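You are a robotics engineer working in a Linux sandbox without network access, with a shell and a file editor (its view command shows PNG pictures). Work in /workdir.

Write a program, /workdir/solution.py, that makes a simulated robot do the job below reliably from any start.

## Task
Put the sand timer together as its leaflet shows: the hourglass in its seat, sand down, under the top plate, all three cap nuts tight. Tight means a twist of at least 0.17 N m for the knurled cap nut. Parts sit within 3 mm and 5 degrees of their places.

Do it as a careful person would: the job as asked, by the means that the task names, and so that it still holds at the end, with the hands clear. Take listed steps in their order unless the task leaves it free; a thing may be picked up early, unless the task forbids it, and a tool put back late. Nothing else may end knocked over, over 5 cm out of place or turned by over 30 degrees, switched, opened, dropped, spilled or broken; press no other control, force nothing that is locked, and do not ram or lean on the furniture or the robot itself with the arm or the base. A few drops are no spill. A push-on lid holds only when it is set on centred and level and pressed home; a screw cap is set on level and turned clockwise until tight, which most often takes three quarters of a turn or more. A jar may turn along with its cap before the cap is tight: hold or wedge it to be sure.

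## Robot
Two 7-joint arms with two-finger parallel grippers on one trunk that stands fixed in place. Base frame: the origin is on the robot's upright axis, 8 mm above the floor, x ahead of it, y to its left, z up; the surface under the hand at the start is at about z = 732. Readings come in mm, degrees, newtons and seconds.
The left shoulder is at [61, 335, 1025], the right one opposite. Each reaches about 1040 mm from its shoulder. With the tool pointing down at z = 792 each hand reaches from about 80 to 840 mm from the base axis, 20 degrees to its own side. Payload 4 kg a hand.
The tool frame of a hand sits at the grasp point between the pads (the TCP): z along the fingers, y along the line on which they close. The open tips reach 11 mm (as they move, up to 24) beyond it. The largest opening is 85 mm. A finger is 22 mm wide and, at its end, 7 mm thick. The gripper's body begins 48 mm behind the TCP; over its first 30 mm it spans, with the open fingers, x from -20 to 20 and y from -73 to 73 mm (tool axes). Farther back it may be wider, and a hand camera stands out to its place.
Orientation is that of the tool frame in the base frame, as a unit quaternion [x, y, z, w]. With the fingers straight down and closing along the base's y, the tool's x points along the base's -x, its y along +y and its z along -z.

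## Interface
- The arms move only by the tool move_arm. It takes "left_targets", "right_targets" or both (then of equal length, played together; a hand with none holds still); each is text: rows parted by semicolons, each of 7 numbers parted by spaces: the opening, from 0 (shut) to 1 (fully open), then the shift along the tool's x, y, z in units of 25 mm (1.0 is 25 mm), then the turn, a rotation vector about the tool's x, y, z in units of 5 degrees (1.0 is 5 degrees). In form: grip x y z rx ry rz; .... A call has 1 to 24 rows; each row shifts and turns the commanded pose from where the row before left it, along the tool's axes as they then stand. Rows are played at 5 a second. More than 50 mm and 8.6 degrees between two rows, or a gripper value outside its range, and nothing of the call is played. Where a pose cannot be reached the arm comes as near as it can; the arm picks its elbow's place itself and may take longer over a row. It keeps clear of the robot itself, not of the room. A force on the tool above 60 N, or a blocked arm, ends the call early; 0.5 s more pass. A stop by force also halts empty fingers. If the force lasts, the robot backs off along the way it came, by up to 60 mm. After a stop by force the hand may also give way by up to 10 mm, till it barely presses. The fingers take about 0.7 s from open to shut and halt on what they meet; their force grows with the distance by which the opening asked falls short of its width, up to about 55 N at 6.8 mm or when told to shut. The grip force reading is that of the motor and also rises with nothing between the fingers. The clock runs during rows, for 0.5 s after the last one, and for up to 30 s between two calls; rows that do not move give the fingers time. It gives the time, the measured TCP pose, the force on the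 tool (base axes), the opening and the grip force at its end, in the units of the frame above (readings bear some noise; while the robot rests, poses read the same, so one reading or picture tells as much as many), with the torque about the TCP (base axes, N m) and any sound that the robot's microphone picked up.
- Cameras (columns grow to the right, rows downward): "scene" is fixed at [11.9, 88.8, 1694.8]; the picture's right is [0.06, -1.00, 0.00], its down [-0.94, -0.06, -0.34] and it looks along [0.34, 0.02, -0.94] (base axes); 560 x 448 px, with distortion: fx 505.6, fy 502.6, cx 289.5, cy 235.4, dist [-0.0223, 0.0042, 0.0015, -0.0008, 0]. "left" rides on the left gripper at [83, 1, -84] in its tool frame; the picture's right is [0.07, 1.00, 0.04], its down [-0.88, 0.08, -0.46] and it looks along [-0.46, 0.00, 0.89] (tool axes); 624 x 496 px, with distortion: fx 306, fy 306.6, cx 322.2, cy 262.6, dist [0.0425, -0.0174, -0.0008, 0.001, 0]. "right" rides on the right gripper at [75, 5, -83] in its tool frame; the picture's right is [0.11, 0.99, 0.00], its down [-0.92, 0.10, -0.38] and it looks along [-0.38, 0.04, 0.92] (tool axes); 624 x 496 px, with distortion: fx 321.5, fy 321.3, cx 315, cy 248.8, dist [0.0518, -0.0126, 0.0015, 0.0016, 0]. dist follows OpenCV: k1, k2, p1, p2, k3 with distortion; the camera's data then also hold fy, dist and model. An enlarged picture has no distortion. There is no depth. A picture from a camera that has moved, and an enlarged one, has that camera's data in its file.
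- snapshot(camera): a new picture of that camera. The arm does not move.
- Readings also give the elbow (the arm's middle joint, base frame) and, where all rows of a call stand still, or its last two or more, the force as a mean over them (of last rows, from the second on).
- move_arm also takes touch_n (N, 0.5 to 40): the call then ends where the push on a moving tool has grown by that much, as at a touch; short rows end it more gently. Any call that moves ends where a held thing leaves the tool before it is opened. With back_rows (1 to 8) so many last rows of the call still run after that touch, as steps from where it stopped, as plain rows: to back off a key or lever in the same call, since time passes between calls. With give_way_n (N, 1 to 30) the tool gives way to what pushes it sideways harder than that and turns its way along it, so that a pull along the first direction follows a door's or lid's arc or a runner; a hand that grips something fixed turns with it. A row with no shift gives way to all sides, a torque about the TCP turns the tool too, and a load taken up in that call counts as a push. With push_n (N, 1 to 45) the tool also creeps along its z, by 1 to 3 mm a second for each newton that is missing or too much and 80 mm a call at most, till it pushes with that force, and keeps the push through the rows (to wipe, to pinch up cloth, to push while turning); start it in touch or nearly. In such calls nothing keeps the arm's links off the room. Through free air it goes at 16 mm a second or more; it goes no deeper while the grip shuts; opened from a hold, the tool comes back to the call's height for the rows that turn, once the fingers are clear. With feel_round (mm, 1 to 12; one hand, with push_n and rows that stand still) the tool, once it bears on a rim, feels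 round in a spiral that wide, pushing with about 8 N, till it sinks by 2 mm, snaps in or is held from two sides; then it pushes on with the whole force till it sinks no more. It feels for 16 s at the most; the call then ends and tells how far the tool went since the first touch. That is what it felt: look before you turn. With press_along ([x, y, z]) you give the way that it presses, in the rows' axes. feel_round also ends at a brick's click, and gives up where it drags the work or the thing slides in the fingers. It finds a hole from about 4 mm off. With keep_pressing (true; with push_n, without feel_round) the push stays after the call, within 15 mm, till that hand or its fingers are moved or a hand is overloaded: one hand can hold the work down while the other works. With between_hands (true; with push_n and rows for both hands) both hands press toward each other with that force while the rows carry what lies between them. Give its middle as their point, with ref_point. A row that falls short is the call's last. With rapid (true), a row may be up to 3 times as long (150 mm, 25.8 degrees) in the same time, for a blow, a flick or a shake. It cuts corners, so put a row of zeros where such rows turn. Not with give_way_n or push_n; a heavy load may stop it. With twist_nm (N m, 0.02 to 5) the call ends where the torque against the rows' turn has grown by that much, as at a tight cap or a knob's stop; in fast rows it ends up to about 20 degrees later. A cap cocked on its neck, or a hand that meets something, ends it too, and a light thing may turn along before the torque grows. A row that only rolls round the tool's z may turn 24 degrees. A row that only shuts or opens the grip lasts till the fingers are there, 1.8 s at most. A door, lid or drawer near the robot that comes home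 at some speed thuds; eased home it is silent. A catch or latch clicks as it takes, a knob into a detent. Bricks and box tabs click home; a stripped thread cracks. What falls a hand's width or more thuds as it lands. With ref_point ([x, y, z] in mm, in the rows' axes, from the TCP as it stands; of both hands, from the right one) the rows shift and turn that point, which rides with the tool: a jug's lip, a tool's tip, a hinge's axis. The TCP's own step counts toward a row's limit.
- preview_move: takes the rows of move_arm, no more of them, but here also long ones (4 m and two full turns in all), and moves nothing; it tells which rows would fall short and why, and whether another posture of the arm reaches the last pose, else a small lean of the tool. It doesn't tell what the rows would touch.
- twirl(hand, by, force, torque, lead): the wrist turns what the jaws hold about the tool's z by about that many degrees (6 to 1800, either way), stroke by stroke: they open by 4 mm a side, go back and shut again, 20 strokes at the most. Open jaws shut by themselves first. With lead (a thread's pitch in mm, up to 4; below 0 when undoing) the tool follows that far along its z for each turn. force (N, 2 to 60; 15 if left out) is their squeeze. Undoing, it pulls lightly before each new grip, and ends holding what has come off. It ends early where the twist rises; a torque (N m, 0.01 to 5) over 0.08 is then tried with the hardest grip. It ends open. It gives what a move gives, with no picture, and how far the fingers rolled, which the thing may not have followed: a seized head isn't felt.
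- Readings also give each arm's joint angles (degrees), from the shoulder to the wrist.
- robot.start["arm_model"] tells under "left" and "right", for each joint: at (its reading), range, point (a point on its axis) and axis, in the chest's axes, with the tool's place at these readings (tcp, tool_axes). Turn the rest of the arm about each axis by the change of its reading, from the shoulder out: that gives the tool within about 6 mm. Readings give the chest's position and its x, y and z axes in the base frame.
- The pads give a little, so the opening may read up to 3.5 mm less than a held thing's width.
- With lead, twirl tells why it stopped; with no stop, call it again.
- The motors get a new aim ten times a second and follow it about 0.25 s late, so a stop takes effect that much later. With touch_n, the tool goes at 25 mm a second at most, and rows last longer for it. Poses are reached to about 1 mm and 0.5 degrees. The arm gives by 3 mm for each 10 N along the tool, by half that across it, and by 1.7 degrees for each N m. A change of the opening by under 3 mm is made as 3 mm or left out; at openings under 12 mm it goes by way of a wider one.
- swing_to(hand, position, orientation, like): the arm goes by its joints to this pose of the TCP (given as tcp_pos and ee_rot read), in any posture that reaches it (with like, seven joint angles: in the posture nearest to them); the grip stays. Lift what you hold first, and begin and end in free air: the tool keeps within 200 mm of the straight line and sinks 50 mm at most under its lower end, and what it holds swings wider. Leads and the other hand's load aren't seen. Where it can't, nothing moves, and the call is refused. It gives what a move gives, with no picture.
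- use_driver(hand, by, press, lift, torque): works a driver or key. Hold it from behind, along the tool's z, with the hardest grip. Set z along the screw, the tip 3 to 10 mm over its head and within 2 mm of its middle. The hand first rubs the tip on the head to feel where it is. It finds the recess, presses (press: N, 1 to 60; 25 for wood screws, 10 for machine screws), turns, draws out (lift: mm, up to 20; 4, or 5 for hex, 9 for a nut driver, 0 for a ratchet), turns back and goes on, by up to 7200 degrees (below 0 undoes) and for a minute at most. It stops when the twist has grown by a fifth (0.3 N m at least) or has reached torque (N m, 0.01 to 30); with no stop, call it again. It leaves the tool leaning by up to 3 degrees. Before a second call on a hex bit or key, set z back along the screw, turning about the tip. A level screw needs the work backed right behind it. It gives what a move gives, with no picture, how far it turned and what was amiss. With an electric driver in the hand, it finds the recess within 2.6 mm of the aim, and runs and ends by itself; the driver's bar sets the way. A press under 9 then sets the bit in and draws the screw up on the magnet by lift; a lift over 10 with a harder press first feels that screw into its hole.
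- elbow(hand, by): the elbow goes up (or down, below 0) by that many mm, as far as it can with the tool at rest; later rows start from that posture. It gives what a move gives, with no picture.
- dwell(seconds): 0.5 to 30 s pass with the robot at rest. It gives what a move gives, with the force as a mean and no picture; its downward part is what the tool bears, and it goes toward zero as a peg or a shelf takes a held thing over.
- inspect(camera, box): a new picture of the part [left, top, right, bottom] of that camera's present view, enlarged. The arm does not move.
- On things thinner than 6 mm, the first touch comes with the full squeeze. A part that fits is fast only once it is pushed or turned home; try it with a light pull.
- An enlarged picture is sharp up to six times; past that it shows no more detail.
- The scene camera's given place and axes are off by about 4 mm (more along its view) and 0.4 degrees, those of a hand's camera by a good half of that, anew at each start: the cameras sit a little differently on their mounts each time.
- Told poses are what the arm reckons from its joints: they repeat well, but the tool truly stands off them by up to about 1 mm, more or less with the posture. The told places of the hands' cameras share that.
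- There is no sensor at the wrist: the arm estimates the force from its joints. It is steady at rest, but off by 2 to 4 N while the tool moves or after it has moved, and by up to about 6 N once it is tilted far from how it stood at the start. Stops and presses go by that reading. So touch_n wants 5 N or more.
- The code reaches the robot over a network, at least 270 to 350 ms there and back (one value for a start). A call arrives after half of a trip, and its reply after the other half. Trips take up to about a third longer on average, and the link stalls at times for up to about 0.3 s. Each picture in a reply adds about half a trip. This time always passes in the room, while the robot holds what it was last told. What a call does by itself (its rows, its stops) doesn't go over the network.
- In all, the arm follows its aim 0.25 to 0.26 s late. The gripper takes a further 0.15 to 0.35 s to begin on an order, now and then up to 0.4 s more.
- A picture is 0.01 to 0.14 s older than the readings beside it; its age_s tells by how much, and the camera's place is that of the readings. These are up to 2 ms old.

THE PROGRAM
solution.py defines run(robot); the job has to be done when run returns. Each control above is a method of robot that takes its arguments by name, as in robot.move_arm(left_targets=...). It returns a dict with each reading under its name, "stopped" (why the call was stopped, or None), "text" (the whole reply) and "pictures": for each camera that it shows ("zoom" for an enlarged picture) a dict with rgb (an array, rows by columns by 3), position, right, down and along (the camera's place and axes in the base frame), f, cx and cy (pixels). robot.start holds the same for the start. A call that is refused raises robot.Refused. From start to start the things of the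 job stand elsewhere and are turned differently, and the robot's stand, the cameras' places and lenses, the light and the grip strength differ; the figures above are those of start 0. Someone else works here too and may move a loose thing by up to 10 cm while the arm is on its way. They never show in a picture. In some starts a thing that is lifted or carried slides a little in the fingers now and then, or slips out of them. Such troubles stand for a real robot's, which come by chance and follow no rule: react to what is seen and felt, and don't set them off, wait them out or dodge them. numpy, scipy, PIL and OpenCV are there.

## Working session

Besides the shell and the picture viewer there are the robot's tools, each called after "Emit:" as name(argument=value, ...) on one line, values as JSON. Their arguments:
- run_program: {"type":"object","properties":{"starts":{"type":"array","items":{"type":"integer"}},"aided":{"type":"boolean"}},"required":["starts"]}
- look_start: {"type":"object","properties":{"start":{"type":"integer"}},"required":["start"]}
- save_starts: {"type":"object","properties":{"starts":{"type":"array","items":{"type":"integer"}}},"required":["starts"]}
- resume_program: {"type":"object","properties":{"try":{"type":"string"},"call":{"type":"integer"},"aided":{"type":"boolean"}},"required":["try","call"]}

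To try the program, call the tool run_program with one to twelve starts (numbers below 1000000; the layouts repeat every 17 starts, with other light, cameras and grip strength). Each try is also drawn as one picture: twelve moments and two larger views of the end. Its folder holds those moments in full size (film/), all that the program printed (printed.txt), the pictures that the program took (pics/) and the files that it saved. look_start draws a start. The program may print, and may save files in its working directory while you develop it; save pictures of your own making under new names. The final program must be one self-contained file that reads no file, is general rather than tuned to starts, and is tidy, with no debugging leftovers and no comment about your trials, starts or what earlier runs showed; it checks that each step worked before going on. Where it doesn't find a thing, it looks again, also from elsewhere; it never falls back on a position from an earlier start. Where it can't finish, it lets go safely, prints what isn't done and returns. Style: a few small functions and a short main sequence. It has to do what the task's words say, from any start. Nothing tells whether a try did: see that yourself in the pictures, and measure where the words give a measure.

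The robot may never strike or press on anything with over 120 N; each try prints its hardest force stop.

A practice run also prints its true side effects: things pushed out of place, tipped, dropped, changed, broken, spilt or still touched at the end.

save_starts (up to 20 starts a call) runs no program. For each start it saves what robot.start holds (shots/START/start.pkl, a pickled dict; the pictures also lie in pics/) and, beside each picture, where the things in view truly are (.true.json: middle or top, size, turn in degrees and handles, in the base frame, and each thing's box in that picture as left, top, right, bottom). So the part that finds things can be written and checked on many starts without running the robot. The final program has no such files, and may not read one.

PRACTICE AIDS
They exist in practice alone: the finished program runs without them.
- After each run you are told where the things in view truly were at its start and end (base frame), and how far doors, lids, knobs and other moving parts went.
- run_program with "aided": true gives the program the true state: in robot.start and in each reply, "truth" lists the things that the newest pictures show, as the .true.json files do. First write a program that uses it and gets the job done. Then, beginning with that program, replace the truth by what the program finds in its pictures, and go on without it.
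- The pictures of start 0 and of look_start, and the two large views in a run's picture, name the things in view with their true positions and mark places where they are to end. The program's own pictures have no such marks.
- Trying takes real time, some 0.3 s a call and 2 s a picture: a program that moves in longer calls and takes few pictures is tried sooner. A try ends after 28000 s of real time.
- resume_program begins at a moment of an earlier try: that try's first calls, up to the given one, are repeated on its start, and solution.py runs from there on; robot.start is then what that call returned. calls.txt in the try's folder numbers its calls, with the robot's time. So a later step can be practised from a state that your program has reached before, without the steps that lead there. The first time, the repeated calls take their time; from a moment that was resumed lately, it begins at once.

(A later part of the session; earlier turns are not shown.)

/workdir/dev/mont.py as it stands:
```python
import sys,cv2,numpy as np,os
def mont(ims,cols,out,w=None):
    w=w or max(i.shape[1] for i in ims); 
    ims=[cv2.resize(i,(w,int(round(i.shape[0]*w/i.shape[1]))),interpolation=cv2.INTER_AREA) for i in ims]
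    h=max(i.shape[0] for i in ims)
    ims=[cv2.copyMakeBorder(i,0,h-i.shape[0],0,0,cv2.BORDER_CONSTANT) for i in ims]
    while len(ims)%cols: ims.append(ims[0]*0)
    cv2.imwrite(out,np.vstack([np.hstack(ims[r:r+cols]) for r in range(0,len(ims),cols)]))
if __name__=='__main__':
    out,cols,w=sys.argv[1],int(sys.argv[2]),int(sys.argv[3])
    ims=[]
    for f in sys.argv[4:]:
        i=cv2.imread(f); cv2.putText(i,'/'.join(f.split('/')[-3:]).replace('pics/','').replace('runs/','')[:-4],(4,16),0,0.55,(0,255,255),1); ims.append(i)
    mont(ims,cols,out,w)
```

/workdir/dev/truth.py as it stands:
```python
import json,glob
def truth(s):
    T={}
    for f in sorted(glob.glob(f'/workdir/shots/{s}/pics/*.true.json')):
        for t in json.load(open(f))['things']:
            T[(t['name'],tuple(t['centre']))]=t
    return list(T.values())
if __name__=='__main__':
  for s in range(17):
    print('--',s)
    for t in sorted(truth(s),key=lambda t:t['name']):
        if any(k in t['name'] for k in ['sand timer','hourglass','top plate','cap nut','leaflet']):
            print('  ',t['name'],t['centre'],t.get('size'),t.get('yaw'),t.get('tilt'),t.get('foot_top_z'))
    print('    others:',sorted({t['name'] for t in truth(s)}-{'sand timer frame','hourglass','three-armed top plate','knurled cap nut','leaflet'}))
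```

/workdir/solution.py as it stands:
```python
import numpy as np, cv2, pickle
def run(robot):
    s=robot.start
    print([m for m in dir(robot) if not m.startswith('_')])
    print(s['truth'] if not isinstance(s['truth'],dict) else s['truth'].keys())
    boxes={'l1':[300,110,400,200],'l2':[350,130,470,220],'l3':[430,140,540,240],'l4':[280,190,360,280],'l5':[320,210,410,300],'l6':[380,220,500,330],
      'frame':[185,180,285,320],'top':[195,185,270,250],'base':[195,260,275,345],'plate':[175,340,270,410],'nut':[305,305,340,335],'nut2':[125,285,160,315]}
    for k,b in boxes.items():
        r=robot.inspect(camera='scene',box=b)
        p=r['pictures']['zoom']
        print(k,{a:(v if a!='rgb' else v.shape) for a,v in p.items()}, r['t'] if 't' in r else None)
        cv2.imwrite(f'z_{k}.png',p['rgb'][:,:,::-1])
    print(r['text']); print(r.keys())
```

View /workdir/dev/a.png

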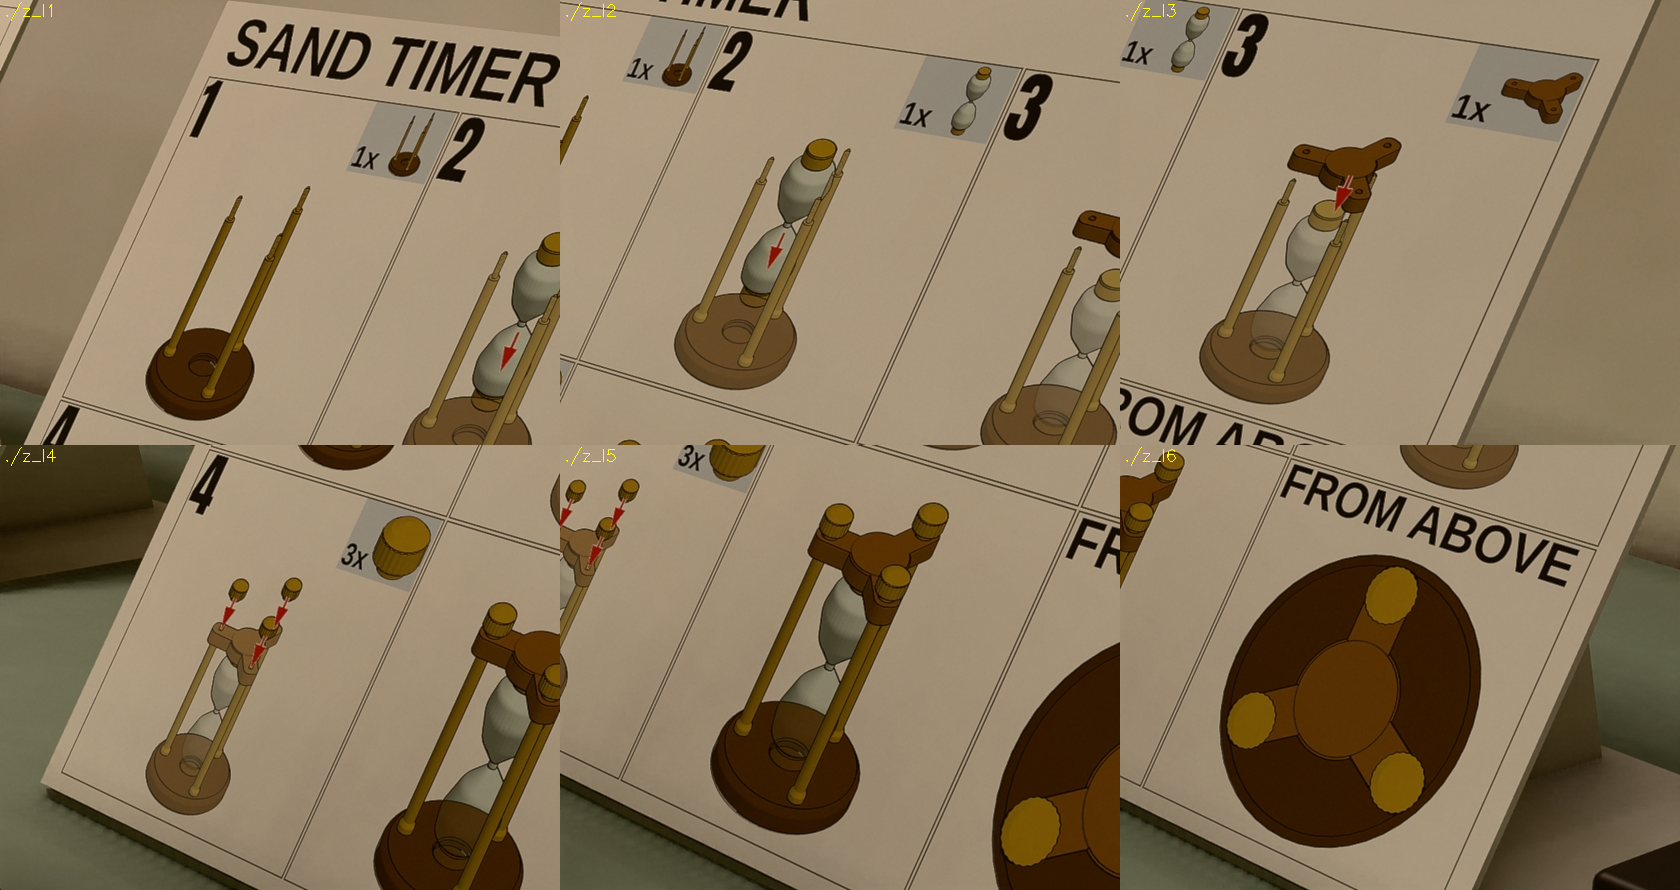

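View /workdir/dev/b.png

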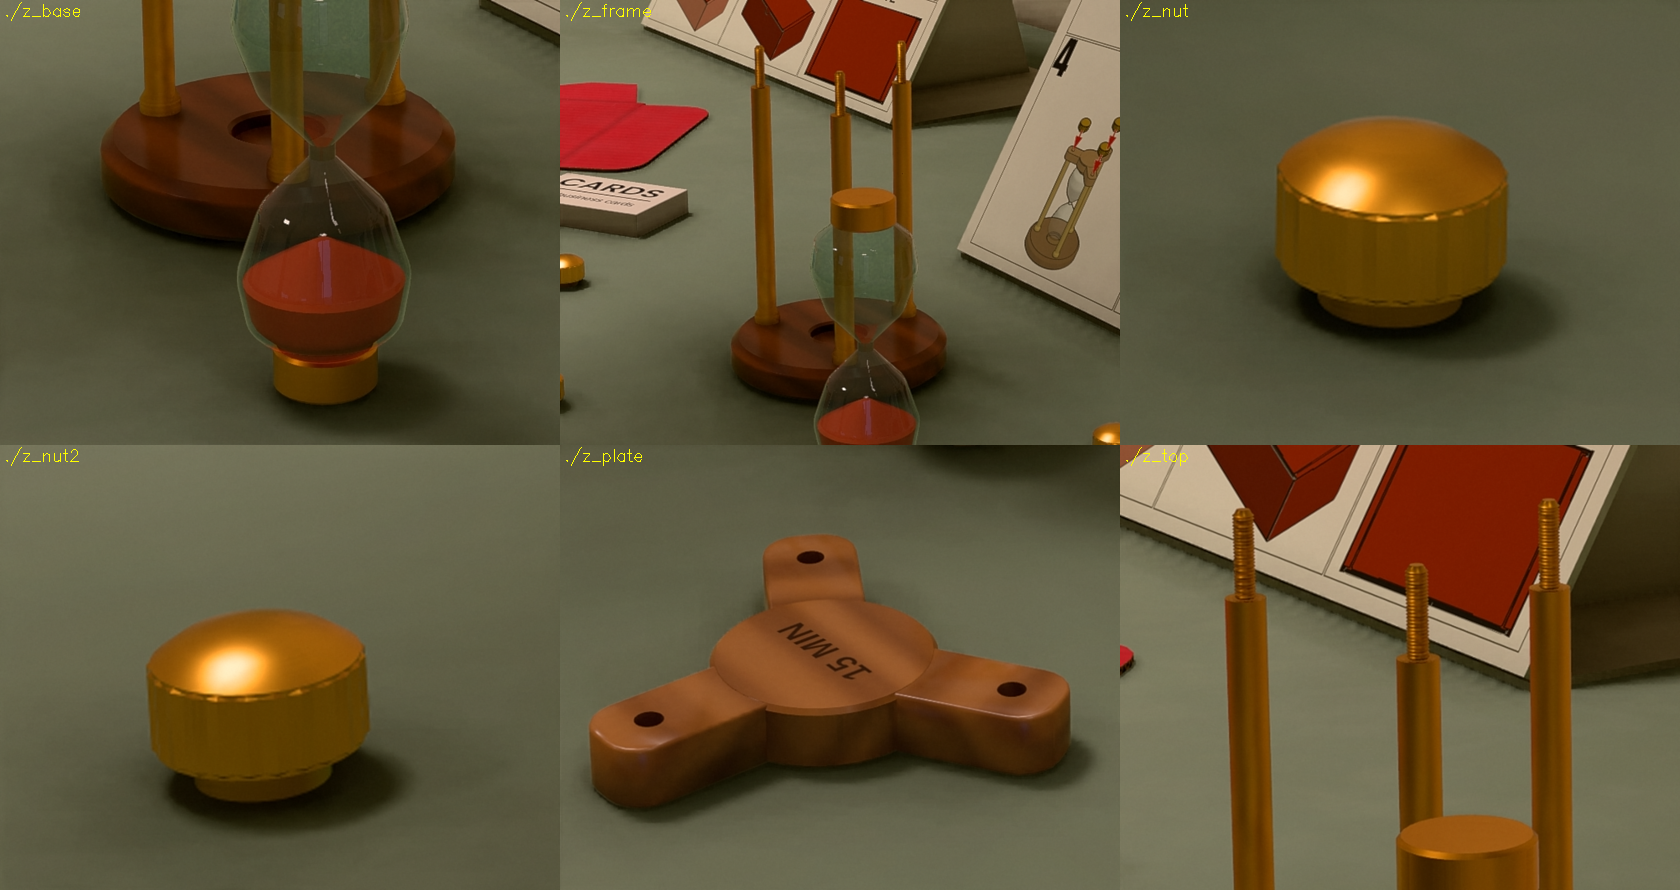

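```bash
cd /workdir; cat > dev/cam.py <<'E'
import json,numpy as np,cv2
def load(path):
    p=json.load(open(path+'.json'))
    for k in ('position','right','down','along','dist'):
        if k in p: p[k]=np.array(p[k],float)
    p['rgb']=cv2.imread(path+'.png')[:,:,::-1].copy()
    return p
def ray(p,uv):
    return p['along']+p['right']*(uv[0]-p['cx'])/p['f']+p['down']*(uv[1]-p['cy'])/p.get('fy',p['f'])
def atz(p,uv,z):
    r=ray(p,uv); return p['position']+r*(z-p['position'][2])/r[2]
def zat(p,uv,xy):
    r=ray(p,uv); t=np.dot(np.array(xy)-p['position'][:2],r[:2])/np.dot(r[:2],r[:2]); return p['position'][2]+t*r[2], t/p['f']
E
python3 - <<'E'
import sys; sys.path.insert(0,'dev')
from cam import *
np.set_printoptions(precision=2,suppress=True)
P=lambda n: load(f'runs/002_start10/pics/{n:03d}_zoom')
p=P(8); print(p['f'])
tips=[atz(p,uv,898.5) for uv in [(123,63),(296,119),(428,54)]]
c=np.mean(tips,0); print(tips,c,[np.linalg.norm(t-c) for t in tips],[np.degrees(np.arctan2(*(t-c)[1::-1])) for t in tips])
print('shoulder',zat(p,(298,212),tips[1][:2]),'stud w',21*zat(p,(298,212),tips[1][:2])[1],'post w',44*zat(p,(298,212),tips[1][:2])[1])
print('cap',zat(p,(347,390),[441,-32]), 140*zat(p,(347,390),[441,-32])[1])
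p=P(10); print(p['f'])
h=[atz(p,uv,752.5) for uv in [(89,274),(250,112),(451,244)]]
c=np.mean(h,0); print(h,c,[np.linalg.norm(t-c) for t in h],[np.degrees(np.arctan2(*(t-c)[1::-1])) for t in h])
print('hole w',np.linalg.norm(atz(p,(74,274),752.5)-atz(p,(104,274),752.5)),'hub',np.linalg.norm(atz(p,(151,215),753)-atz(p,(378,200),753)),'arm w',np.linalg.norm(atz(p,(204,112),752.5)-atz(p,(298,108),752.5)))
p=P(9); print(p['f'])
print('bottom cap',zat(p,(326,385),[441,-32]),zat(p,(326,347),[441,-32]),'bulb',zat(p,(324,275),[441,-32]),'waist',zat(p,(322,150),[441,-32]))
print('base top',zat(p,(278,128),[510,90]),'seat w',2*(278-231)*zat(p,(278,128),[510,90])[1])
p=P(11); print(p['f'])
for v in (305,265,182,150): print(zat(p,(271,v),[541,-79]))
print(231*zat(p,(271,v),[541,-79])[1],144*zat(p,(271,v),[541,-79])[1])
E
```

```text
4171.0
[array([499.59, 138.69, 898.5 ]), array([498.69,  68.28, 898.5 ]), array([559.61, 103.77, 898.5 ])] [519.3  103.58 898.5 ] [np.float64(40.262756056296276), np.float64(40.87257541703702), np.float64(40.310392164075516)] [np.float64(119.30402973677033), np.float64(-120.27118493159739), np.float64(0.26869533428761305)]
shoulder (np.float64(877.9947800125485), np.float64(0.21485917709537836)) stud w 4.512042719002945 post w 9.453803792196648
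cap (np.float64(872.6864414338528), np.float64(0.18867854870086204)) 26.414996818120684
3574.1
[array([ 308.9 , -115.75,  752.5 ]), array([368.26, -79.76, 752.5 ]), array([ 369.29, -148.98,  752.5 ])] [ 348.82 -114.83  752.5 ] [np.float64(39.93154018897713), np.float64(40.10219343602244), np.float64(39.819105600382876)] [np.float64(-178.68062758983976), np.float64(60.99223009622224), np.float64(-59.05720423288487)]
hole w 5.672349194121943 hub 44.28206212623302 arm w 19.36428459471547
3183.6
bottom cap (np.float64(743.53480125805), np.float64(0.2577325635783398)) (np.float64(754.1576620923972), np.float64(0.25686881277435986)) bulb (np.float64(774.1035786817032), np.float64(0.2552382988087087)) waist (np.float64(808.1289358650045), np.float64(0.25246317003728896))
base top (np.float64(761.3504239605802), np.float64(0.2983135524947651)) seat w 28.04147393450792
9027.5
(np.float64(743.8083741314751), np.float64(0.09353815471649013))
(np.float64(747.858635960052), np.float64(0.09342239815765722))
(np.float64(756.2310524724329), np.float64(0.09318310874189953))
(np.float64(759.447536078057), np.float64(0.09309117742547444))
21.504061985284597 13.40512954926832
```

Emit:
look_start(start=6)

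```text
t: 0.0
left_tcp_pos: [498.2, 220.0, 1008.1]
left_ee_rot: [0.0, 1.0, 0.0, 0.002]
left_wrist_force: [0.0, 0.0, 0.0]
left_ft_torque: [0.0, 0.0, 0.0]
left_gripper_width: 85.1
left_grip_force: 0.1
left_joint angles: [-16.0, 28.3, -47.0, 86.0, 21.1, 74.7, 146.9]
left_elbow: [245.9, 391.0, 1398.1]
right_tcp_pos: [497.8, -218.9, 1005.2]
right_ee_rot: [0.002, 1.0, 0.002, 0.0]
right_wrist_force: [0.0, 0.0, 0.0]
right_ft_torque: [0.0, 0.0, 0.0]
right_gripper_width: 85.1
right_grip_force: 0.1
right_joint angles: [-24.0, 35.8, -65.5, 86.0, 32.7, 79.2, 136.5]
right_elbow: [277.0, -437.0, 1369.0]
chest position: [0.0, -0.3, 1024.9]
chest axes: [[1.0, -0.0002, 0.0], [0.0002, 1.0, 0.0], [0.0, 0.0, 1.0]]
pictures: runs/003_start6/pics/000_scene.png, runs/003_start6/pics/000_right.png, runs/003_start6/pics/000_left.png
```

View /workdir/runs/003_start6/pics/000_scene.png

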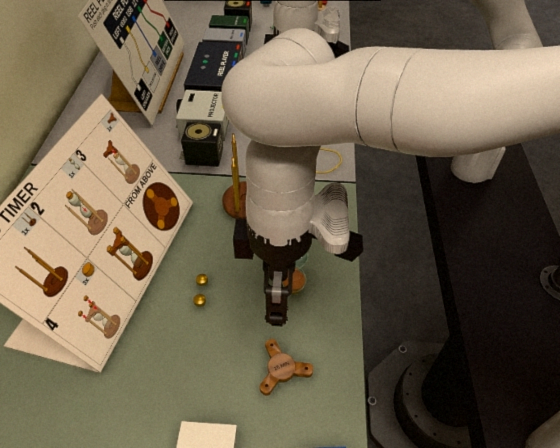

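Emit:
save_starts(starts=[17,18,19,20,21,22,23,24,25,26,27,28,29,30,31,32,33])

```text
shots/17: start.pkl, pics/000_scene.true.json, pics/000_right.true.json, pics/000_left.true.json
shots/18: start.pkl, pics/000_scene.true.json, pics/000_right.true.json, pics/000_left.true.json
shots/19: start.pkl, pics/000_scene.true.json, pics/000_right.true.json, pics/000_left.true.json
shots/20: start.pkl, pics/000_scene.true.json, pics/000_right.true.json, pics/000_left.true.json
shots/21: start.pkl, pics/000_scene.true.json, pics/000_right.true.json, pics/000_left.true.json
shots/22: start.pkl, pics/000_scene.true.json, pics/000_right.true.json, pics/000_left.true.json
shots/23: start.pkl, 
shots/24: start.pkl, pics/000_scene.true.json, pics/000_right.true.json, pics/000_left.true.json
shots/25: start.pkl, pics/000_scene.true.json, pics/000_right.true.json, pics/000_left.true.json
shots/26: start.pkl, pics/000_scene.true.json, pics/000_right.true.json, pics/000_left.true.json
shots/27: start.pkl, pics/000_scene.true.json, pics/000_right.true.json, pics/000_left.true.json
shots/28: start.pkl, pics/000_scene.true.json, pics/000_right.true.json, pics/000_left.true.json
shots/29: start.pkl, pics/000_scene.true.json, pics/000_right.true.json, pics/000_left.true.json
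shots/30: start.pkl, pics/000_scene.true.json, pics/000_right.true.json, pics/000_left.true.json
shots/31: start.pkl, pics/000_scene.true.json, pics/000_right.true.json, pics/000_left.true.json
shots/32: start.pkl, pics/000_scene.true.json, pics/000_right.true.json, pics/000_left.true.json
shots/33: start.pkl, pics/000_scene.true.json, pics/000_right.true.json, pics/000_left.true.json
```

```bash
cd /workdir; python3 - <<'E'
import sys,pickle; sys.path.insert(0,'dev')
from truth import truth
import numpy as np,cv2
from mont import mont
from scipy.spatial.transform import Rotation as Ro
np.set_printoptions(precision=2,suppress=True,linewidth=200)
for s in (17,18,32):
    print('--',s)
    for t in sorted(truth(s),key=lambda t:t['name']):
        if any(k in t['name'] for k in ['sand timer','hourglass','top plate','cap nut','leaflet']):
            print('  ',t['name'],t['centre'],t.get('size'),t.get('yaw'),t.get('tilt'),t.get('foot_top_z'))
ims=[]
for s in range(34):
    d=pickle.load(open(f'shots/{s}/start.pkl','rb'))
    o=[]
    for h in ('left','right'):
        p=d['pictures'][h]; R=Ro.from_quat(d[h+'_ee_rot']).as_matrix()
        o+=[R.T@(p['position']-d[h+'_tcp_pos']),R.T@p['along'],p['f'],p['rgb'].shape[:2]]
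    if s<20: print(s,*o, np.round(d['left_joint angles']),np.round(d['right_joint angles']))
    if s<20: ims.append(d['pictures']['right' if s%2==0 else 'left']['rgb'][:,:,::-1].copy())
mont(ims,5,'dev/a.png',400)
E
```

```text
-- 17
   hourglass [403.0, -112.0, 801.0] [47.0, 47.0, 139.0] 152.0 0 [731.0, 871.0]
   knurled cap nut [447.0, 162.0, 740.0] [22.0, 22.0, 18.0] 44.0 0 [731.0, 749.0]
   knurled cap nut [265.0, 10.0, 740.0] [22.0, 22.0, 18.0] -154.0 0 [731.0, 749.0]
   knurled cap nut [327.0, 186.0, 740.0] [22.0, 22.0, 18.0] 13.0 0 [731.0, 749.0]
   sand timer frame [385.0, 70.0, 817.0] [114.0, 114.0, 170.0] -161.0 0 [731.0, 902.0]
   three-armed top plate [328.0, 326.0, 738.0] [101.0, 88.0, 14.0] -3.0 0 [732.0, 745.0]
-- 18
   hourglass [628.0, -76.0, 794.0] [43.0, 43.0, 125.0] 174.0 0 [731.0, 856.0]
   knurled cap nut [618.0, 87.0, 739.0] [20.0, 20.0, 16.0] 113.0 0 [731.0, 747.0]
   knurled cap nut [356.0, -38.0, 739.0] [20.0, 20.0, 16.0] -122.0 0 [731.0, 747.0]
   knurled cap nut [397.0, -203.0, 739.0] [20.0, 20.0, 16.0] 157.0 0 [731.0, 747.0]
   leaflet [821.0, -30.0, 864.0] [420.0, 193.0, 265.0] -78.0 0 [731.0, 997.0]
   sand timer frame [485.0, -51.0, 808.0] [103.0, 103.0, 153.0] -90.0 0 [731.0, 884.0]
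   three-armed top plate [393.0, 46.0, 737.0] [91.0, 79.0, 12.0] 122.0 0 [731.0, 744.0]
-- 32
   hourglass [575.0, 6.0, 810.0] [45.0, 45.0, 133.0] -149.0 0 [743.0, 877.0]
   knurled cap nut [448.0, -139.0, 752.0] [22.0, 22.0, 17.0] -96.0 0 [743.0, 760.0]
   knurled cap nut [610.0, 168.0, 752.0] [22.0, 22.0, 17.0] 22.0 0 [743.0, 760.0]
   knurled cap nut [453.0, -219.0, 752.0] [22.0, 22.0, 17.0] 108.0 0 [743.0, 760.0]
   sand timer frame [631.0, -173.0, 825.0] [110.0, 110.0, 163.0] 2.0 0 [743.0, 906.0]
   three-armed top plate [722.0, 5.0, 750.0] [97.0, 84.0, 13.0] -7.0 0 [743.0, 756.0]
0 [ 82.83   2.3  -83.87] [-0.46 -0.    0.89] 306.0 (496, 624) [ 75.1   5.3 -82. ] [-0.38  0.04  0.92] 321.5 (496, 624) [  10.   31.   39.   81.  -20.   75. -150.] [ 48.  19.   3.  76.  -1.  85. 135.]
1 [ 78.34  -1.81 -81.15] [-0.49 -0.03  0.87] 290.2 (496, 624) [ 82.23  -0.1  -83.86] [-0.41 -0.04  0.91] 315.1 (496, 624) [ -9.  29. -43.  80.  20.  79. 145.] [-30.  31. -67.  84.  28.  84. 143.]
2 [ 85.3   -1.14 -86.4 ] [-0.38  0.02  0.93] 312.9 (496, 624) [ 78.23  -2.13 -82.96] [-0.37 -0.04  0.93] 293.1 (496, 624) [-13.  31. -48.  84.  23.  75. 144.] [-19.  26. -50.  80.  19.  83. 150.]
3 [ 74.04   2.55 -83.45] [-0.48  0.03  0.88] 324.1 (496, 624) [ 73.69  -4.95 -79.3 ] [-0.47 -0.07  0.88] 262.8 (496, 624) [-10.  19. -26.  92.   9.  71. 163.] [ -4.  30. -39.  77.  19.  79. 145.]
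4 [ 75.9  -4.7 -83. ] [-0.48 -0.07  0.88] 316.6 (496, 624) [ 78.6    6.06 -79.09] [-0.36 -0.04  0.93] 290.5 (496, 624) [ -0.  20. -38.  86.  12.  78. 142.] [-37.  33. -67.  88.  31.  79. 148.]
5 [ 78.7    3.93 -85.91] [-0.47  0.01  0.88] 294.6 (496, 624) [ 80.23   1.43 -84.46] [-0.44 -0.04  0.89] 298.0 (496, 624) [ 28.  22. -24.  88.   9.  72. 127.] [  32.   21.   67.   86.  -20.   85. -145.]
6 [ 74.67   2.6  -82.7 ] [-0.44 -0.01  0.9 ] 335.8 (496, 624) [ 85.18  -5.1  -85.52] [-0.46  0.04  0.89] 271.7 (496, 624) [-16.  28. -47.  86.  21.  75. 147.] [-24.  36. -66.  86.  33.  79. 136.]
7 [ 78.2   3.2 -81.8] [-0.41 -0.04  0.91] 323.1 (496, 624) [ 80.2   5.5 -84.8] [-0.48 -0.02  0.87] 292.1 (496, 624) [ -3.  32. -40.  78.  20.  78. 143.] [-22.  25. -49.  87.  19.  77. 151.]
8 [ 82.81  -3.61 -85.79] [-0.42 -0.06  0.91] 267.1 (496, 624) [ 80.6  -2.3 -84.7] [-0.37  0.04  0.93] 303.6 (496, 624) [  4.  21. -35.  83.  12.  79. 140.] [-23.  35. -64.  85.  32.  80. 137.]
9 [ 79.2  -1.4 -83.8] [-0.36 -0.07  0.93] 311.0 (496, 624) [ 84.04   4.73 -86.07] [-0.46 -0.03  0.89] 269.5 (496, 624) [ -2.  15. -34.  81.   9.  86. 148.] [-46.  37. -87.  92.  37.  87. 138.]
10 [ 84.82   5.6  -86.88] [-0.38  0.04  0.92] 279.6 (496, 624) [ 77.     0.25 -79.7 ] [-0.47  0.    0.88] 265.8 (496, 624) [-35.  24. -64.  82.  22.  87. 152.] [ -1.  20. -38.  85.  12.  80. 142.]
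11 [ 73.44  -1.66 -80.04] [-0.44  0.    0.9 ] 276.0 (496, 624) [ 77.63  -3.92 -83.05] [-0.36 -0.06  0.93] 305.3 (496, 624) [-24.  25. -52.  85.  20.  79. 151.] [ -8.  28. -41.  78.  19.  80. 147.]
12 [ 81.96   4.16 -86.14] [-0.45  0.02  0.89] 291.7 (496, 624) [ 80.    3.8 -84.2] [-0.5   0.01  0.87] 296.8 (496, 624) [ -7.  15. -39.  83.   9.  86. 148.] [-16.  19. -54.  87.  15.  82. 142.]
13 [ 79.8  -0.3 -80.2] [-0.43 -0.06  0.9 ] 287.8 (496, 624) [ 78.31  -3.94 -81.2 ] [-0.41 -0.03  0.91] 268.6 (496, 624) [ -5.  11. -30.  88.   6.  82. 154.] [  2.  21. -37.  82.  13.  81. 140.]
14 [ 75.5   1.4 -84.1] [-0.5  -0.02  0.87] 326.3 (496, 624) [ 79.1   3.8 -80.5] [-0.42  0.02  0.91] 316.9 (496, 624) [-39.  32. -94.  88.  32.  94. 127.] [ -0.  32. -38.  75.  20.  80. 143.]
15 [ 74.6   4.9 -79.9] [-0.43  0.03  0.9 ] 315.4 (496, 624) [ 79.23   2.67 -84.65] [-0.5   0.02  0.87] 271.2 (496, 624) [ 10.  20. -28.  75.   9.  87. 142.] [-29.  18. -65.  88.  16.  84. 143.]
16 [ 73.8   6.  -80.7] [-0.44 -0.05  0.9 ] 304.0 (496, 624) [ 77.7   -3.23 -84.81] [-0.46  0.03  0.89] 270.0 (496, 624) [  1.  21. -39.  82.  13.  81. 140.] [-21.  18. -58.  89.  16.  82. 142.]
17 [ 74.92  -4.7  -85.3 ] [-0.5   0.01  0.87] 307.2 (496, 624) [ 79.85   4.56 -81.04] [-0.48 -0.06  0.88] 317.0 (496, 624) [   6.   19.   38.   90.  -12.   75. -147.] [ 42.  17.  -2.  78.   1.  85. 136.]
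18 [ 75.1   3.1 -80.8] [-0.37  0.06  0.93] 298.0 (496, 624) [ 76.7   0.2 -86.1] [-0.38  0.04  0.92] 290.1 (496, 624) [ -7.  30. -41.  80.  19.  78. 145.] [-30.  34. -68.  89.  32.  79. 139.]
19 [ 75.7   4.5 -80.1] [-0.35 -0.03  0.94] 300.8 (496, 624) [ 82.53  -3.5  -84.07] [-0.45  0.04  0.89] 319.3 (496, 624) [  7.  32. -31.  72.  16.  80. 144.] [-33.  29. -70.  81.  27.  89. 145.]
```

View /workdir/dev/a.png

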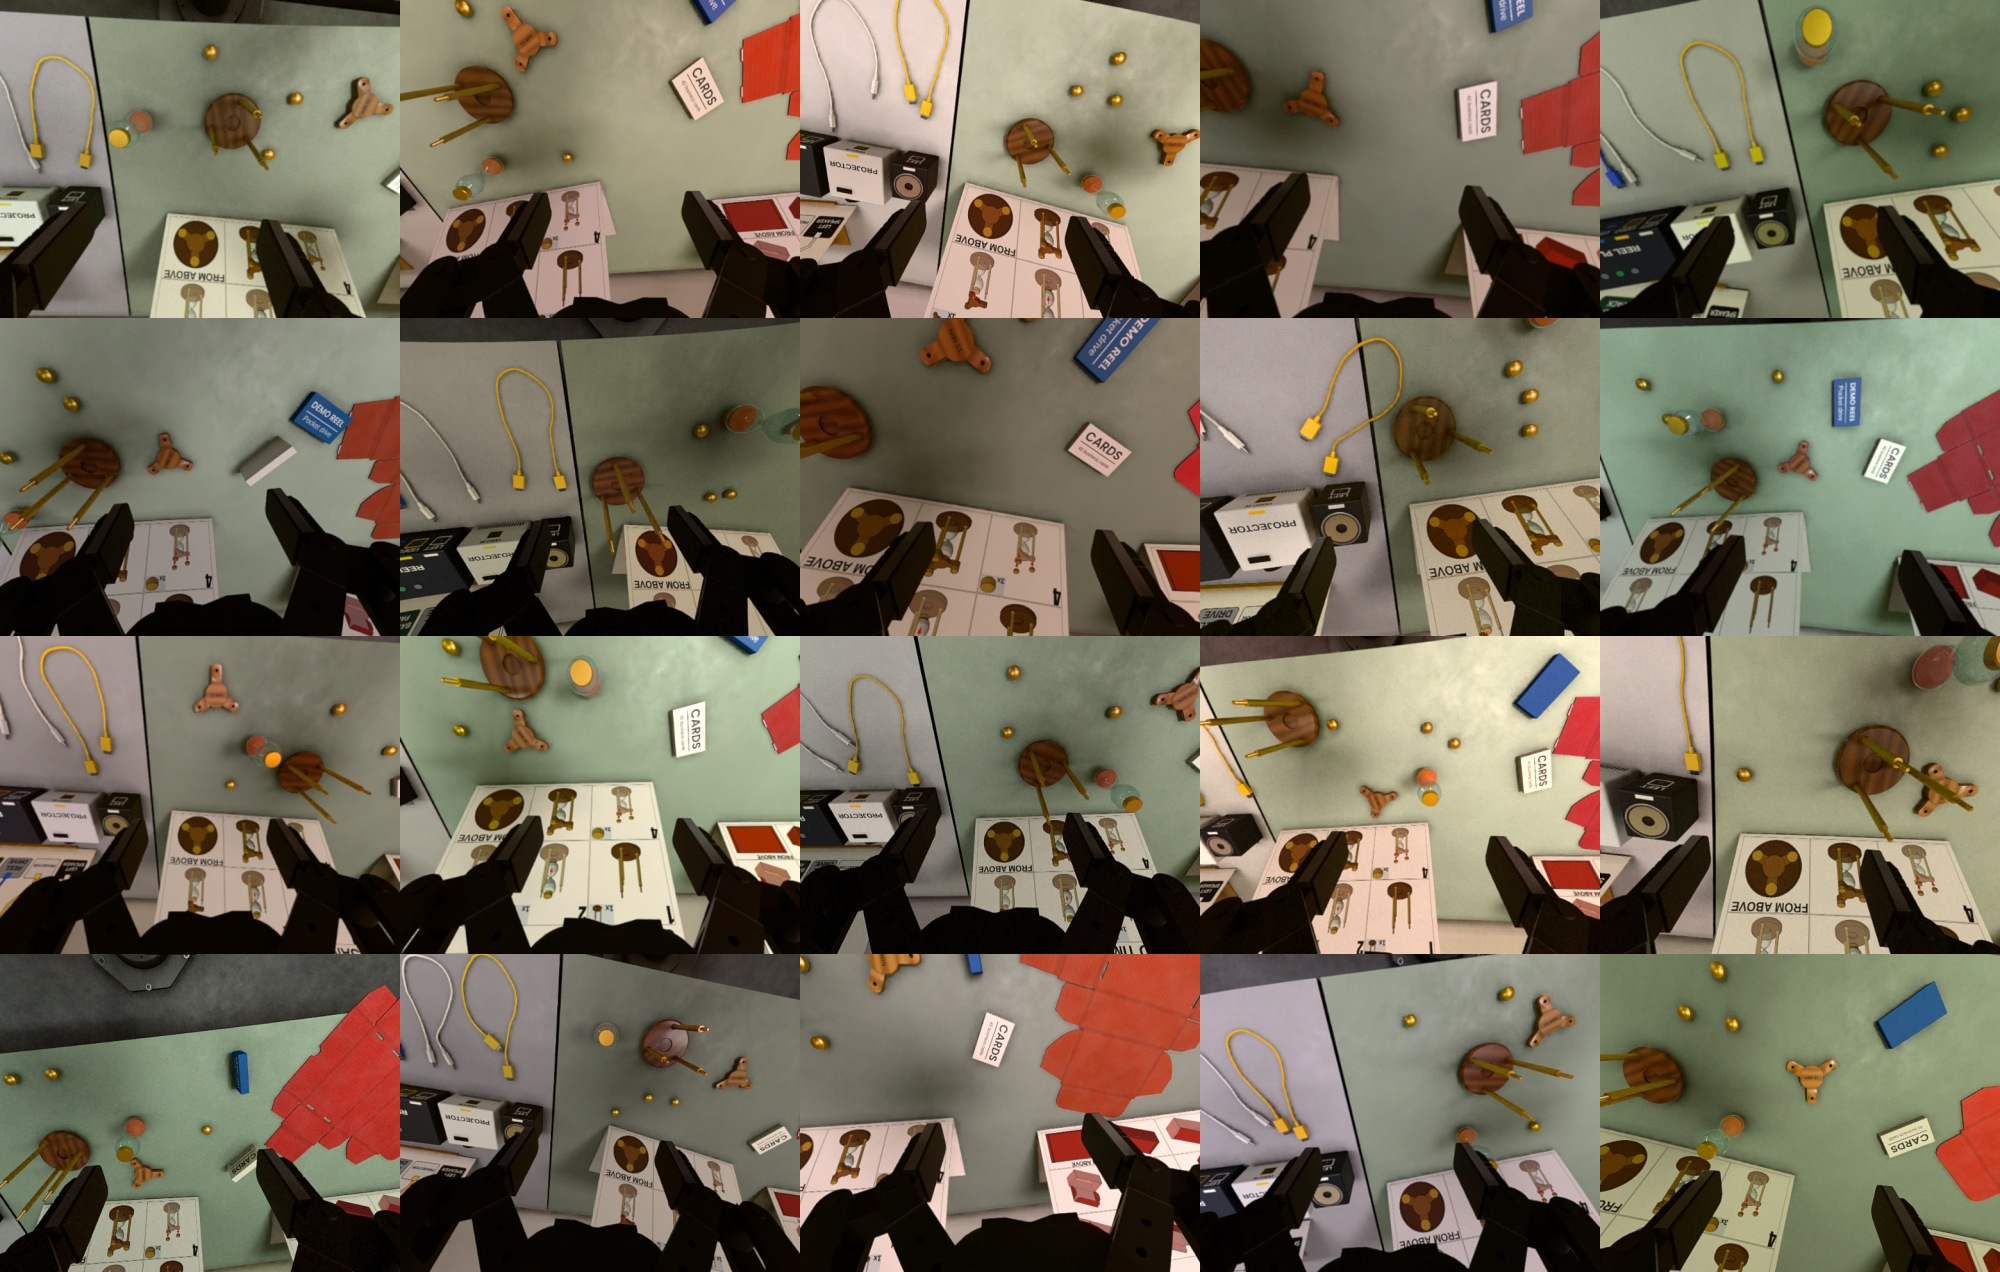

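```bash
cd /workdir; cat > dev/lib0.py <<'E'
import numpy as np, cv2, pickle
from scipy.spatial.transform import Rotation as Ro
np.set_printoptions(precision=2,suppress=True,linewidth=200)
def down(yaw):
    return Ro.from_euler('z',yaw,degrees=True).as_matrix()@np.diag([-1.,1,-1])
class Arm:
    def __init__(s,robot,side):
        s.r=robot; s.side=side; s.st=robot.start; s.grip=min(1,robot.start[side+'_gripper_width']/85)
        if robot.start[side+'_grip_force']>8: s.grip=0
    @property
    def p(s): return np.array(s.st[s.side+'_tcp_pos'])
    @property
    def R(s): return Ro.from_quat(s.st[s.side+'_ee_rot']).as_matrix()
    def show(s,tag=''):
        g=lambda k: s.st[s.side+'_'+k]
        R=s.R
        print(tag,'t',s.st['t'],s.p,'yaw %.1f'%np.degrees(np.arctan2(-R[1,0],-R[0,0])),'tilt',np.degrees(R[:2,2]),'F',g('wrist_force'),'T',g('ft_torque'),'w',g('gripper_width'),g('grip_force'),'q7',g('joint angles')[6],s.st['stopped'],
          [l for l in s.st['text'].split('\n') if not l.startswith(('left_','right_','chest','t:'))])
    def rows(s,p,R,step=25,turn=8):
        R0=s.R; rv=Ro.from_matrix(R0.T@R).as_rotvec(degrees=True); d=np.array(p)-s.p
        n=int(max(1,np.ceil(np.linalg.norm(d)/step),np.ceil(np.linalg.norm(rv)/turn)))
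        return [[s.grip,*((R0@Ro.from_rotvec(rv*i/n,degrees=True).as_matrix()).T@d/n/25),*(rv/n/5)] for i in range(n)]
    def txt(s,rows): return '; '.join(' '.join('%.5f'%v for v in r) for r in rows)
    def play(s,rows,**kw):
        for i in range(0,len(rows),24):
            s.st=s.r.move_arm(**{s.side+'_targets':s.txt(rows[i:i+24])},**kw)
            if s.st['stopped']: break
        return s.st['stopped']
    def go(s,p,R=None,step=25,turn=8,**kw):
        R=s.R if R is None else R
        r=s.play(s.rows(p,R,step,turn),**kw); s.show('go '+str(np.array(p,float))); return r
    def jaw(s,mm):
        s.grip=mm/85; s.play([[s.grip,0,0,0,0,0,0]]*3); s.show('jaw %.1f'%mm)
    def zoom(s,P,half,cam=None):
        cam=cam or s.side
        p=s.r.snapshot(camera=cam)['pictures'][cam]
        d=np.array(P)-p['position']; z=d@p['along']; u=p['cx']+p['f']*(d@p['right'])/z; v=p['cy']+p['f']*(d@p['down'])/z; h=half*p['f']/z
        H,W=p['rgb'].shape[:2]
        try: return s.r.inspect(camera=cam,box=[max(0,int(u-h)),max(0,int(v-h)),min(W,int(u+h)),min(H,int(v+h))])['pictures']['zoom']
        except s.r.Refused as e: print('refused',e)
def T(robot,name): return [t for t in robot.start['truth'] if name in t['name']]
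E
cat dev/lib0.py > solution.py; cat >> solution.py <<'E'
def run(robot):
    a=Arm(robot,'right')
    fr=T(robot,'frame')[0]; hg=T(robot,'hourglass')[0]
    z0=fr['foot_top_z'][0]
    print(robot.preview_move(right_targets=a.txt(a.rows([900,0,800],down(0),400,400)))['text'])
    print(robot.preview_move(right_targets=a.txt(a.rows([500,-200,900],down(90),400,400))))
    print(robot.preview_move(right_targets=a.txt(a.rows([500,-200,900],down(-90),400,400)))['text'])
    x,y=hg['centre'][:2]; top=hg['foot_top_z'][1]
    yaw=fr['yaw']%60
    a.go([x,y,top+80],down(yaw)); print(a.st['text'],a.st['pictures'].keys())
    a.go([x,y,top+80],down(yaw))
    a.jaw(50)
    a.zoom([x,y,top],30)
    a.go([x,y,top+13],down(yaw),step=15)
    a.jaw(0)
    a.zoom([x,y,top],50,'scene')
    a.zoom([x,y,top],30)
    a.go([x,y,top+13+180],down(yaw))
    a.zoom(a.p-[0,0,13],30)
    x,y=fr['centre'][:2]
    a.go([x,y,top+13+180],down(yaw))
    a.go([x,y,top+13+30],down(yaw))
    a.go([x,y,top+13+30],down(yaw))
    a.go([x,y,top+13],down(yaw),step=2,touch_n=6)
    a.zoom([x,y,top-50],100,'scene')
    a.jaw(38)
    a.go([x,y,top+100],down(yaw))
    a.zoom([x,y,top],70)
    print(robot.snapshot(camera='scene')['truth'][:3])
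E
```

```text
(no output)
```

Emit:
run_program(starts=[3], aided=true)

```text
start 3: the program ran to its end; ended at 30 s after 28 calls; force stops 0; side effects: none; picture: runs/005_start3/film.png
truly, at the start (base frame, mm): sand timer frame middle [474.0, -15.0, 819.0], turned 21.0 degrees; hourglass middle [448.0, -194.0, 805.0], turned 98.0 degrees; three-armed top plate middle [491.0, 138.0, 746.0], turned 75.0 degrees; knurled cap nut middle [330.0, 22.0, 748.0], turned 158.0 degrees; knurled cap nut middle [362.0, -51.0, 748.0], turned -88.0 degrees; knurled cap nut middle [345.0, -150.0, 748.0], turned -140.0 degrees; business card box middle [493.0, 408.0, 748.0], turned 17.0 degrees; leaflet middle [734.0, -47.0, 872.0], turned -92.0 degrees; yellow video plug middle [435.0, -321.0, 746.0], turned -79.0 degrees; demo reel box middle [335.0, 404.0, 747.0], turned 26.0 degrees; yellow video plug middle [486.0, -390.0, 746.0], turned -67.0 degrees; red mailer right inner wall middle [506.0, 527.0, 741.0], turned to 0.0 degrees (shut 90.0, open 0.0); yellow video lead middle [349.0, -394.0, 744.0]; white sound plug middle [474.0, -451.0, 745.0], turned -102.0 degrees; red mailer right wall top middle [493.0, 559.0, 741.0], turned to 0.0 degrees (shut 90.0, open 0.0); red mailer right front ear middle [393.0, 565.0, 741.0], turned to -0.0 degrees (shut 90.0, open 0.0)
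truly, at the end (base frame, mm): sand timer frame middle [474.0, -15.0, 819.0], turned 21.0 degrees; hourglass middle [474.0, -16.0, 817.0], turned 99.0 degrees; three-armed top plate middle [491.0, 138.0, 746.0], turned 75.0 degrees; knurled cap nut middle [330.0, 22.0, 748.0], turned 158.0 degrees; knurled cap nut middle [362.0, -51.0, 748.0], turned -88.0 degrees; knurled cap nut middle [345.0, -150.0, 748.0], turned -140.0 degrees; leaflet middle [734.0, -47.0, 872.0], turned -92.0 degrees; business card box middle [493.0, 408.0, 748.0], turned 17.0 degrees; demo reel box middle [335.0, 404.0, 747.0], turned 26.0 degrees; red mailer right inner wall middle [506.0, 527.0, 741.0], turned to 0.0 degrees (shut 90.0, open 0.0); yellow video plug middle [435.0, -321.0, 746.0], turned -79.0 degrees; red mailer right wall top middle [493.0, 559.0, 741.0], turned to 0.0 degrees (shut 90.0, open 0.0); red mailer right front ear middle [393.0, 565.0, 741.0], turned to -0.0 degrees (shut 90.0, open 0.0); red mailer right outer wall middle [479.0, 591.0, 741.0], turned to -0.0 degrees (shut 90.0, open 0.0); yellow video plug middle [486.0, -390.0, 746.0], turned -67.0 degrees
truly, parts that move: red mailer right inner wall turns from 90 (shut) to 0 (open) degrees: 0 at the start, 0 to 0 on the way, 0 at the end; red mailer right wall top turns from 90 (shut) to 0 (open) degrees: 0 at the start, 0 to 0 on the way, 0 at the end; red mailer right front ear turns from 90 (shut) to 0 (open) degrees: -0 at the start, -0 to -0 on the way, -0 at the end; red mailer right outer wall turns from 90 (shut) to 0 (open) degrees: -0 at the start, -0 to -0 on the way, -0 at the end
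5.7 None ["right joints allow a turn about the tool's z of: [360.0, -60.0]"]
jaw 0.0 t 10.2 [ 448.  -194.   882.9] yaw 20.8 tilt [0.34 0.06] F [2.0, 0.1, 0.5] T [-0.02, 0.39, 0.09] w 26.4 43.6 q7 155.7 None ["right joints allow a turn about the tool's z of: [360.0, -60.0]"]
go [ 448. -194. 1063.] t 14.6 [ 448.4 -194.2 1063.3] yaw 21.3 tilt [ 0.04 -0.23] F [0.6, -0.5, -1.4] T [0.12, 0.11, 0.22] w 26.4 43.5 q7 166.4 None ["right joints allow a turn about the tool's z of: [360.0, -50.0]"]
go [ 474.  -15. 1063.] t 17.9 [ 475.2  -14.7 1062.8] yaw 20.7 tilt [-0.04  0.23] F [0.7, -0.9, -1.5] T [0.11, 0.15, 0.2] w 26.4 44.0 q7 146.4 None ["right joints allow a turn about the tool's z of: [350.0, -40.0]"]
go [474. -15. 913.] t 20.0 [472.4 -15.1 912.6] yaw 21.1 tilt [-0.13  0.09] F [-0.3, -0.4, -0.8] T [0.02, -0.03, 0.1] w 26.4 43.9 q7 141.0 None ["right joints allow a turn about the tool's z of: [360.0, -50.0]"]
go [474. -15. 913.] t 21.0 [475.  -15.4 913. ] yaw 21.0 tilt [-0.15  0.2 ] F [-0.8, -1.1, -1.9] T [0.14, -0.03, 0.22] w 26.4 43.3 q7 141.2 None ["right joints allow a turn about the tool's z of: [360.0, -50.0]"]
go [474. -15. 883.] t 24.2 [474.7 -15.2 895.6] yaw 21.0 tilt [ 0.18 -0.32] F [0.9, 0.3, 0.0] T [-0.01, 0.35, 0.28] w 26.4 44.1 q7 140.1 stopped in row 12 (right hand): the force on the tool changed by as much as was asked; the commanded pose now lies on the row's line, as far along as the tool got ["right joints allow a turn about the tool's z of: [360.0, -50.0]", "stopped in row 12 (right hand): the force on the tool changed by as much as was asked; the commanded pose now lies on the row's line, as far along as the tool got"]
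jaw 38.0 t 27.0 [474.7 -15.1 895.6] yaw 21.0 tilt [ 0.08 -0.45] F [0.8, 0.0, 0.3] T [0.0, 0.37, 0.32] w 37.9 0.0 q7 140.1 None ["right joints allow a turn about the tool's z of: [360.0, -50.0]"]
go [474. -15. 970.] t 28.6 [473.8 -15.1 970.2] yaw 21.1 tilt [0.07 0.25] F [0.5, 0.0, 0.7] T [0.04, 0.02, 0.23] w 37.9 0.0 q7 143.3 None ["right joints allow a turn about the tool's z of: [360.0, -50.0]"]
[{'name': 'sand timer frame', 'centre': [474.0, -15.0, 819.0], 'size': [107.0, 107.0, 159.0], 'yaw': 21.0, 'tilt': 0, 'foot_top_z': [740.0, 899.0]}, {'name': 'hourglass', 'centre': [474.0, -16.0, 817.0], 'size': [44.0, 44.0, 130.0], 'yaw': 99.0, 'tilt': 0, 'foot_top_z': [752.0, 882.0]}, {'name': 'three-armed top plate', 'centre': [491.0, 138.0, 746.0], 'size': [95.0, 82.0, 13.0], 'yaw': 75.0, 'tilt': 0, 'foot_top_z': [740.0, 752.0]}]
```

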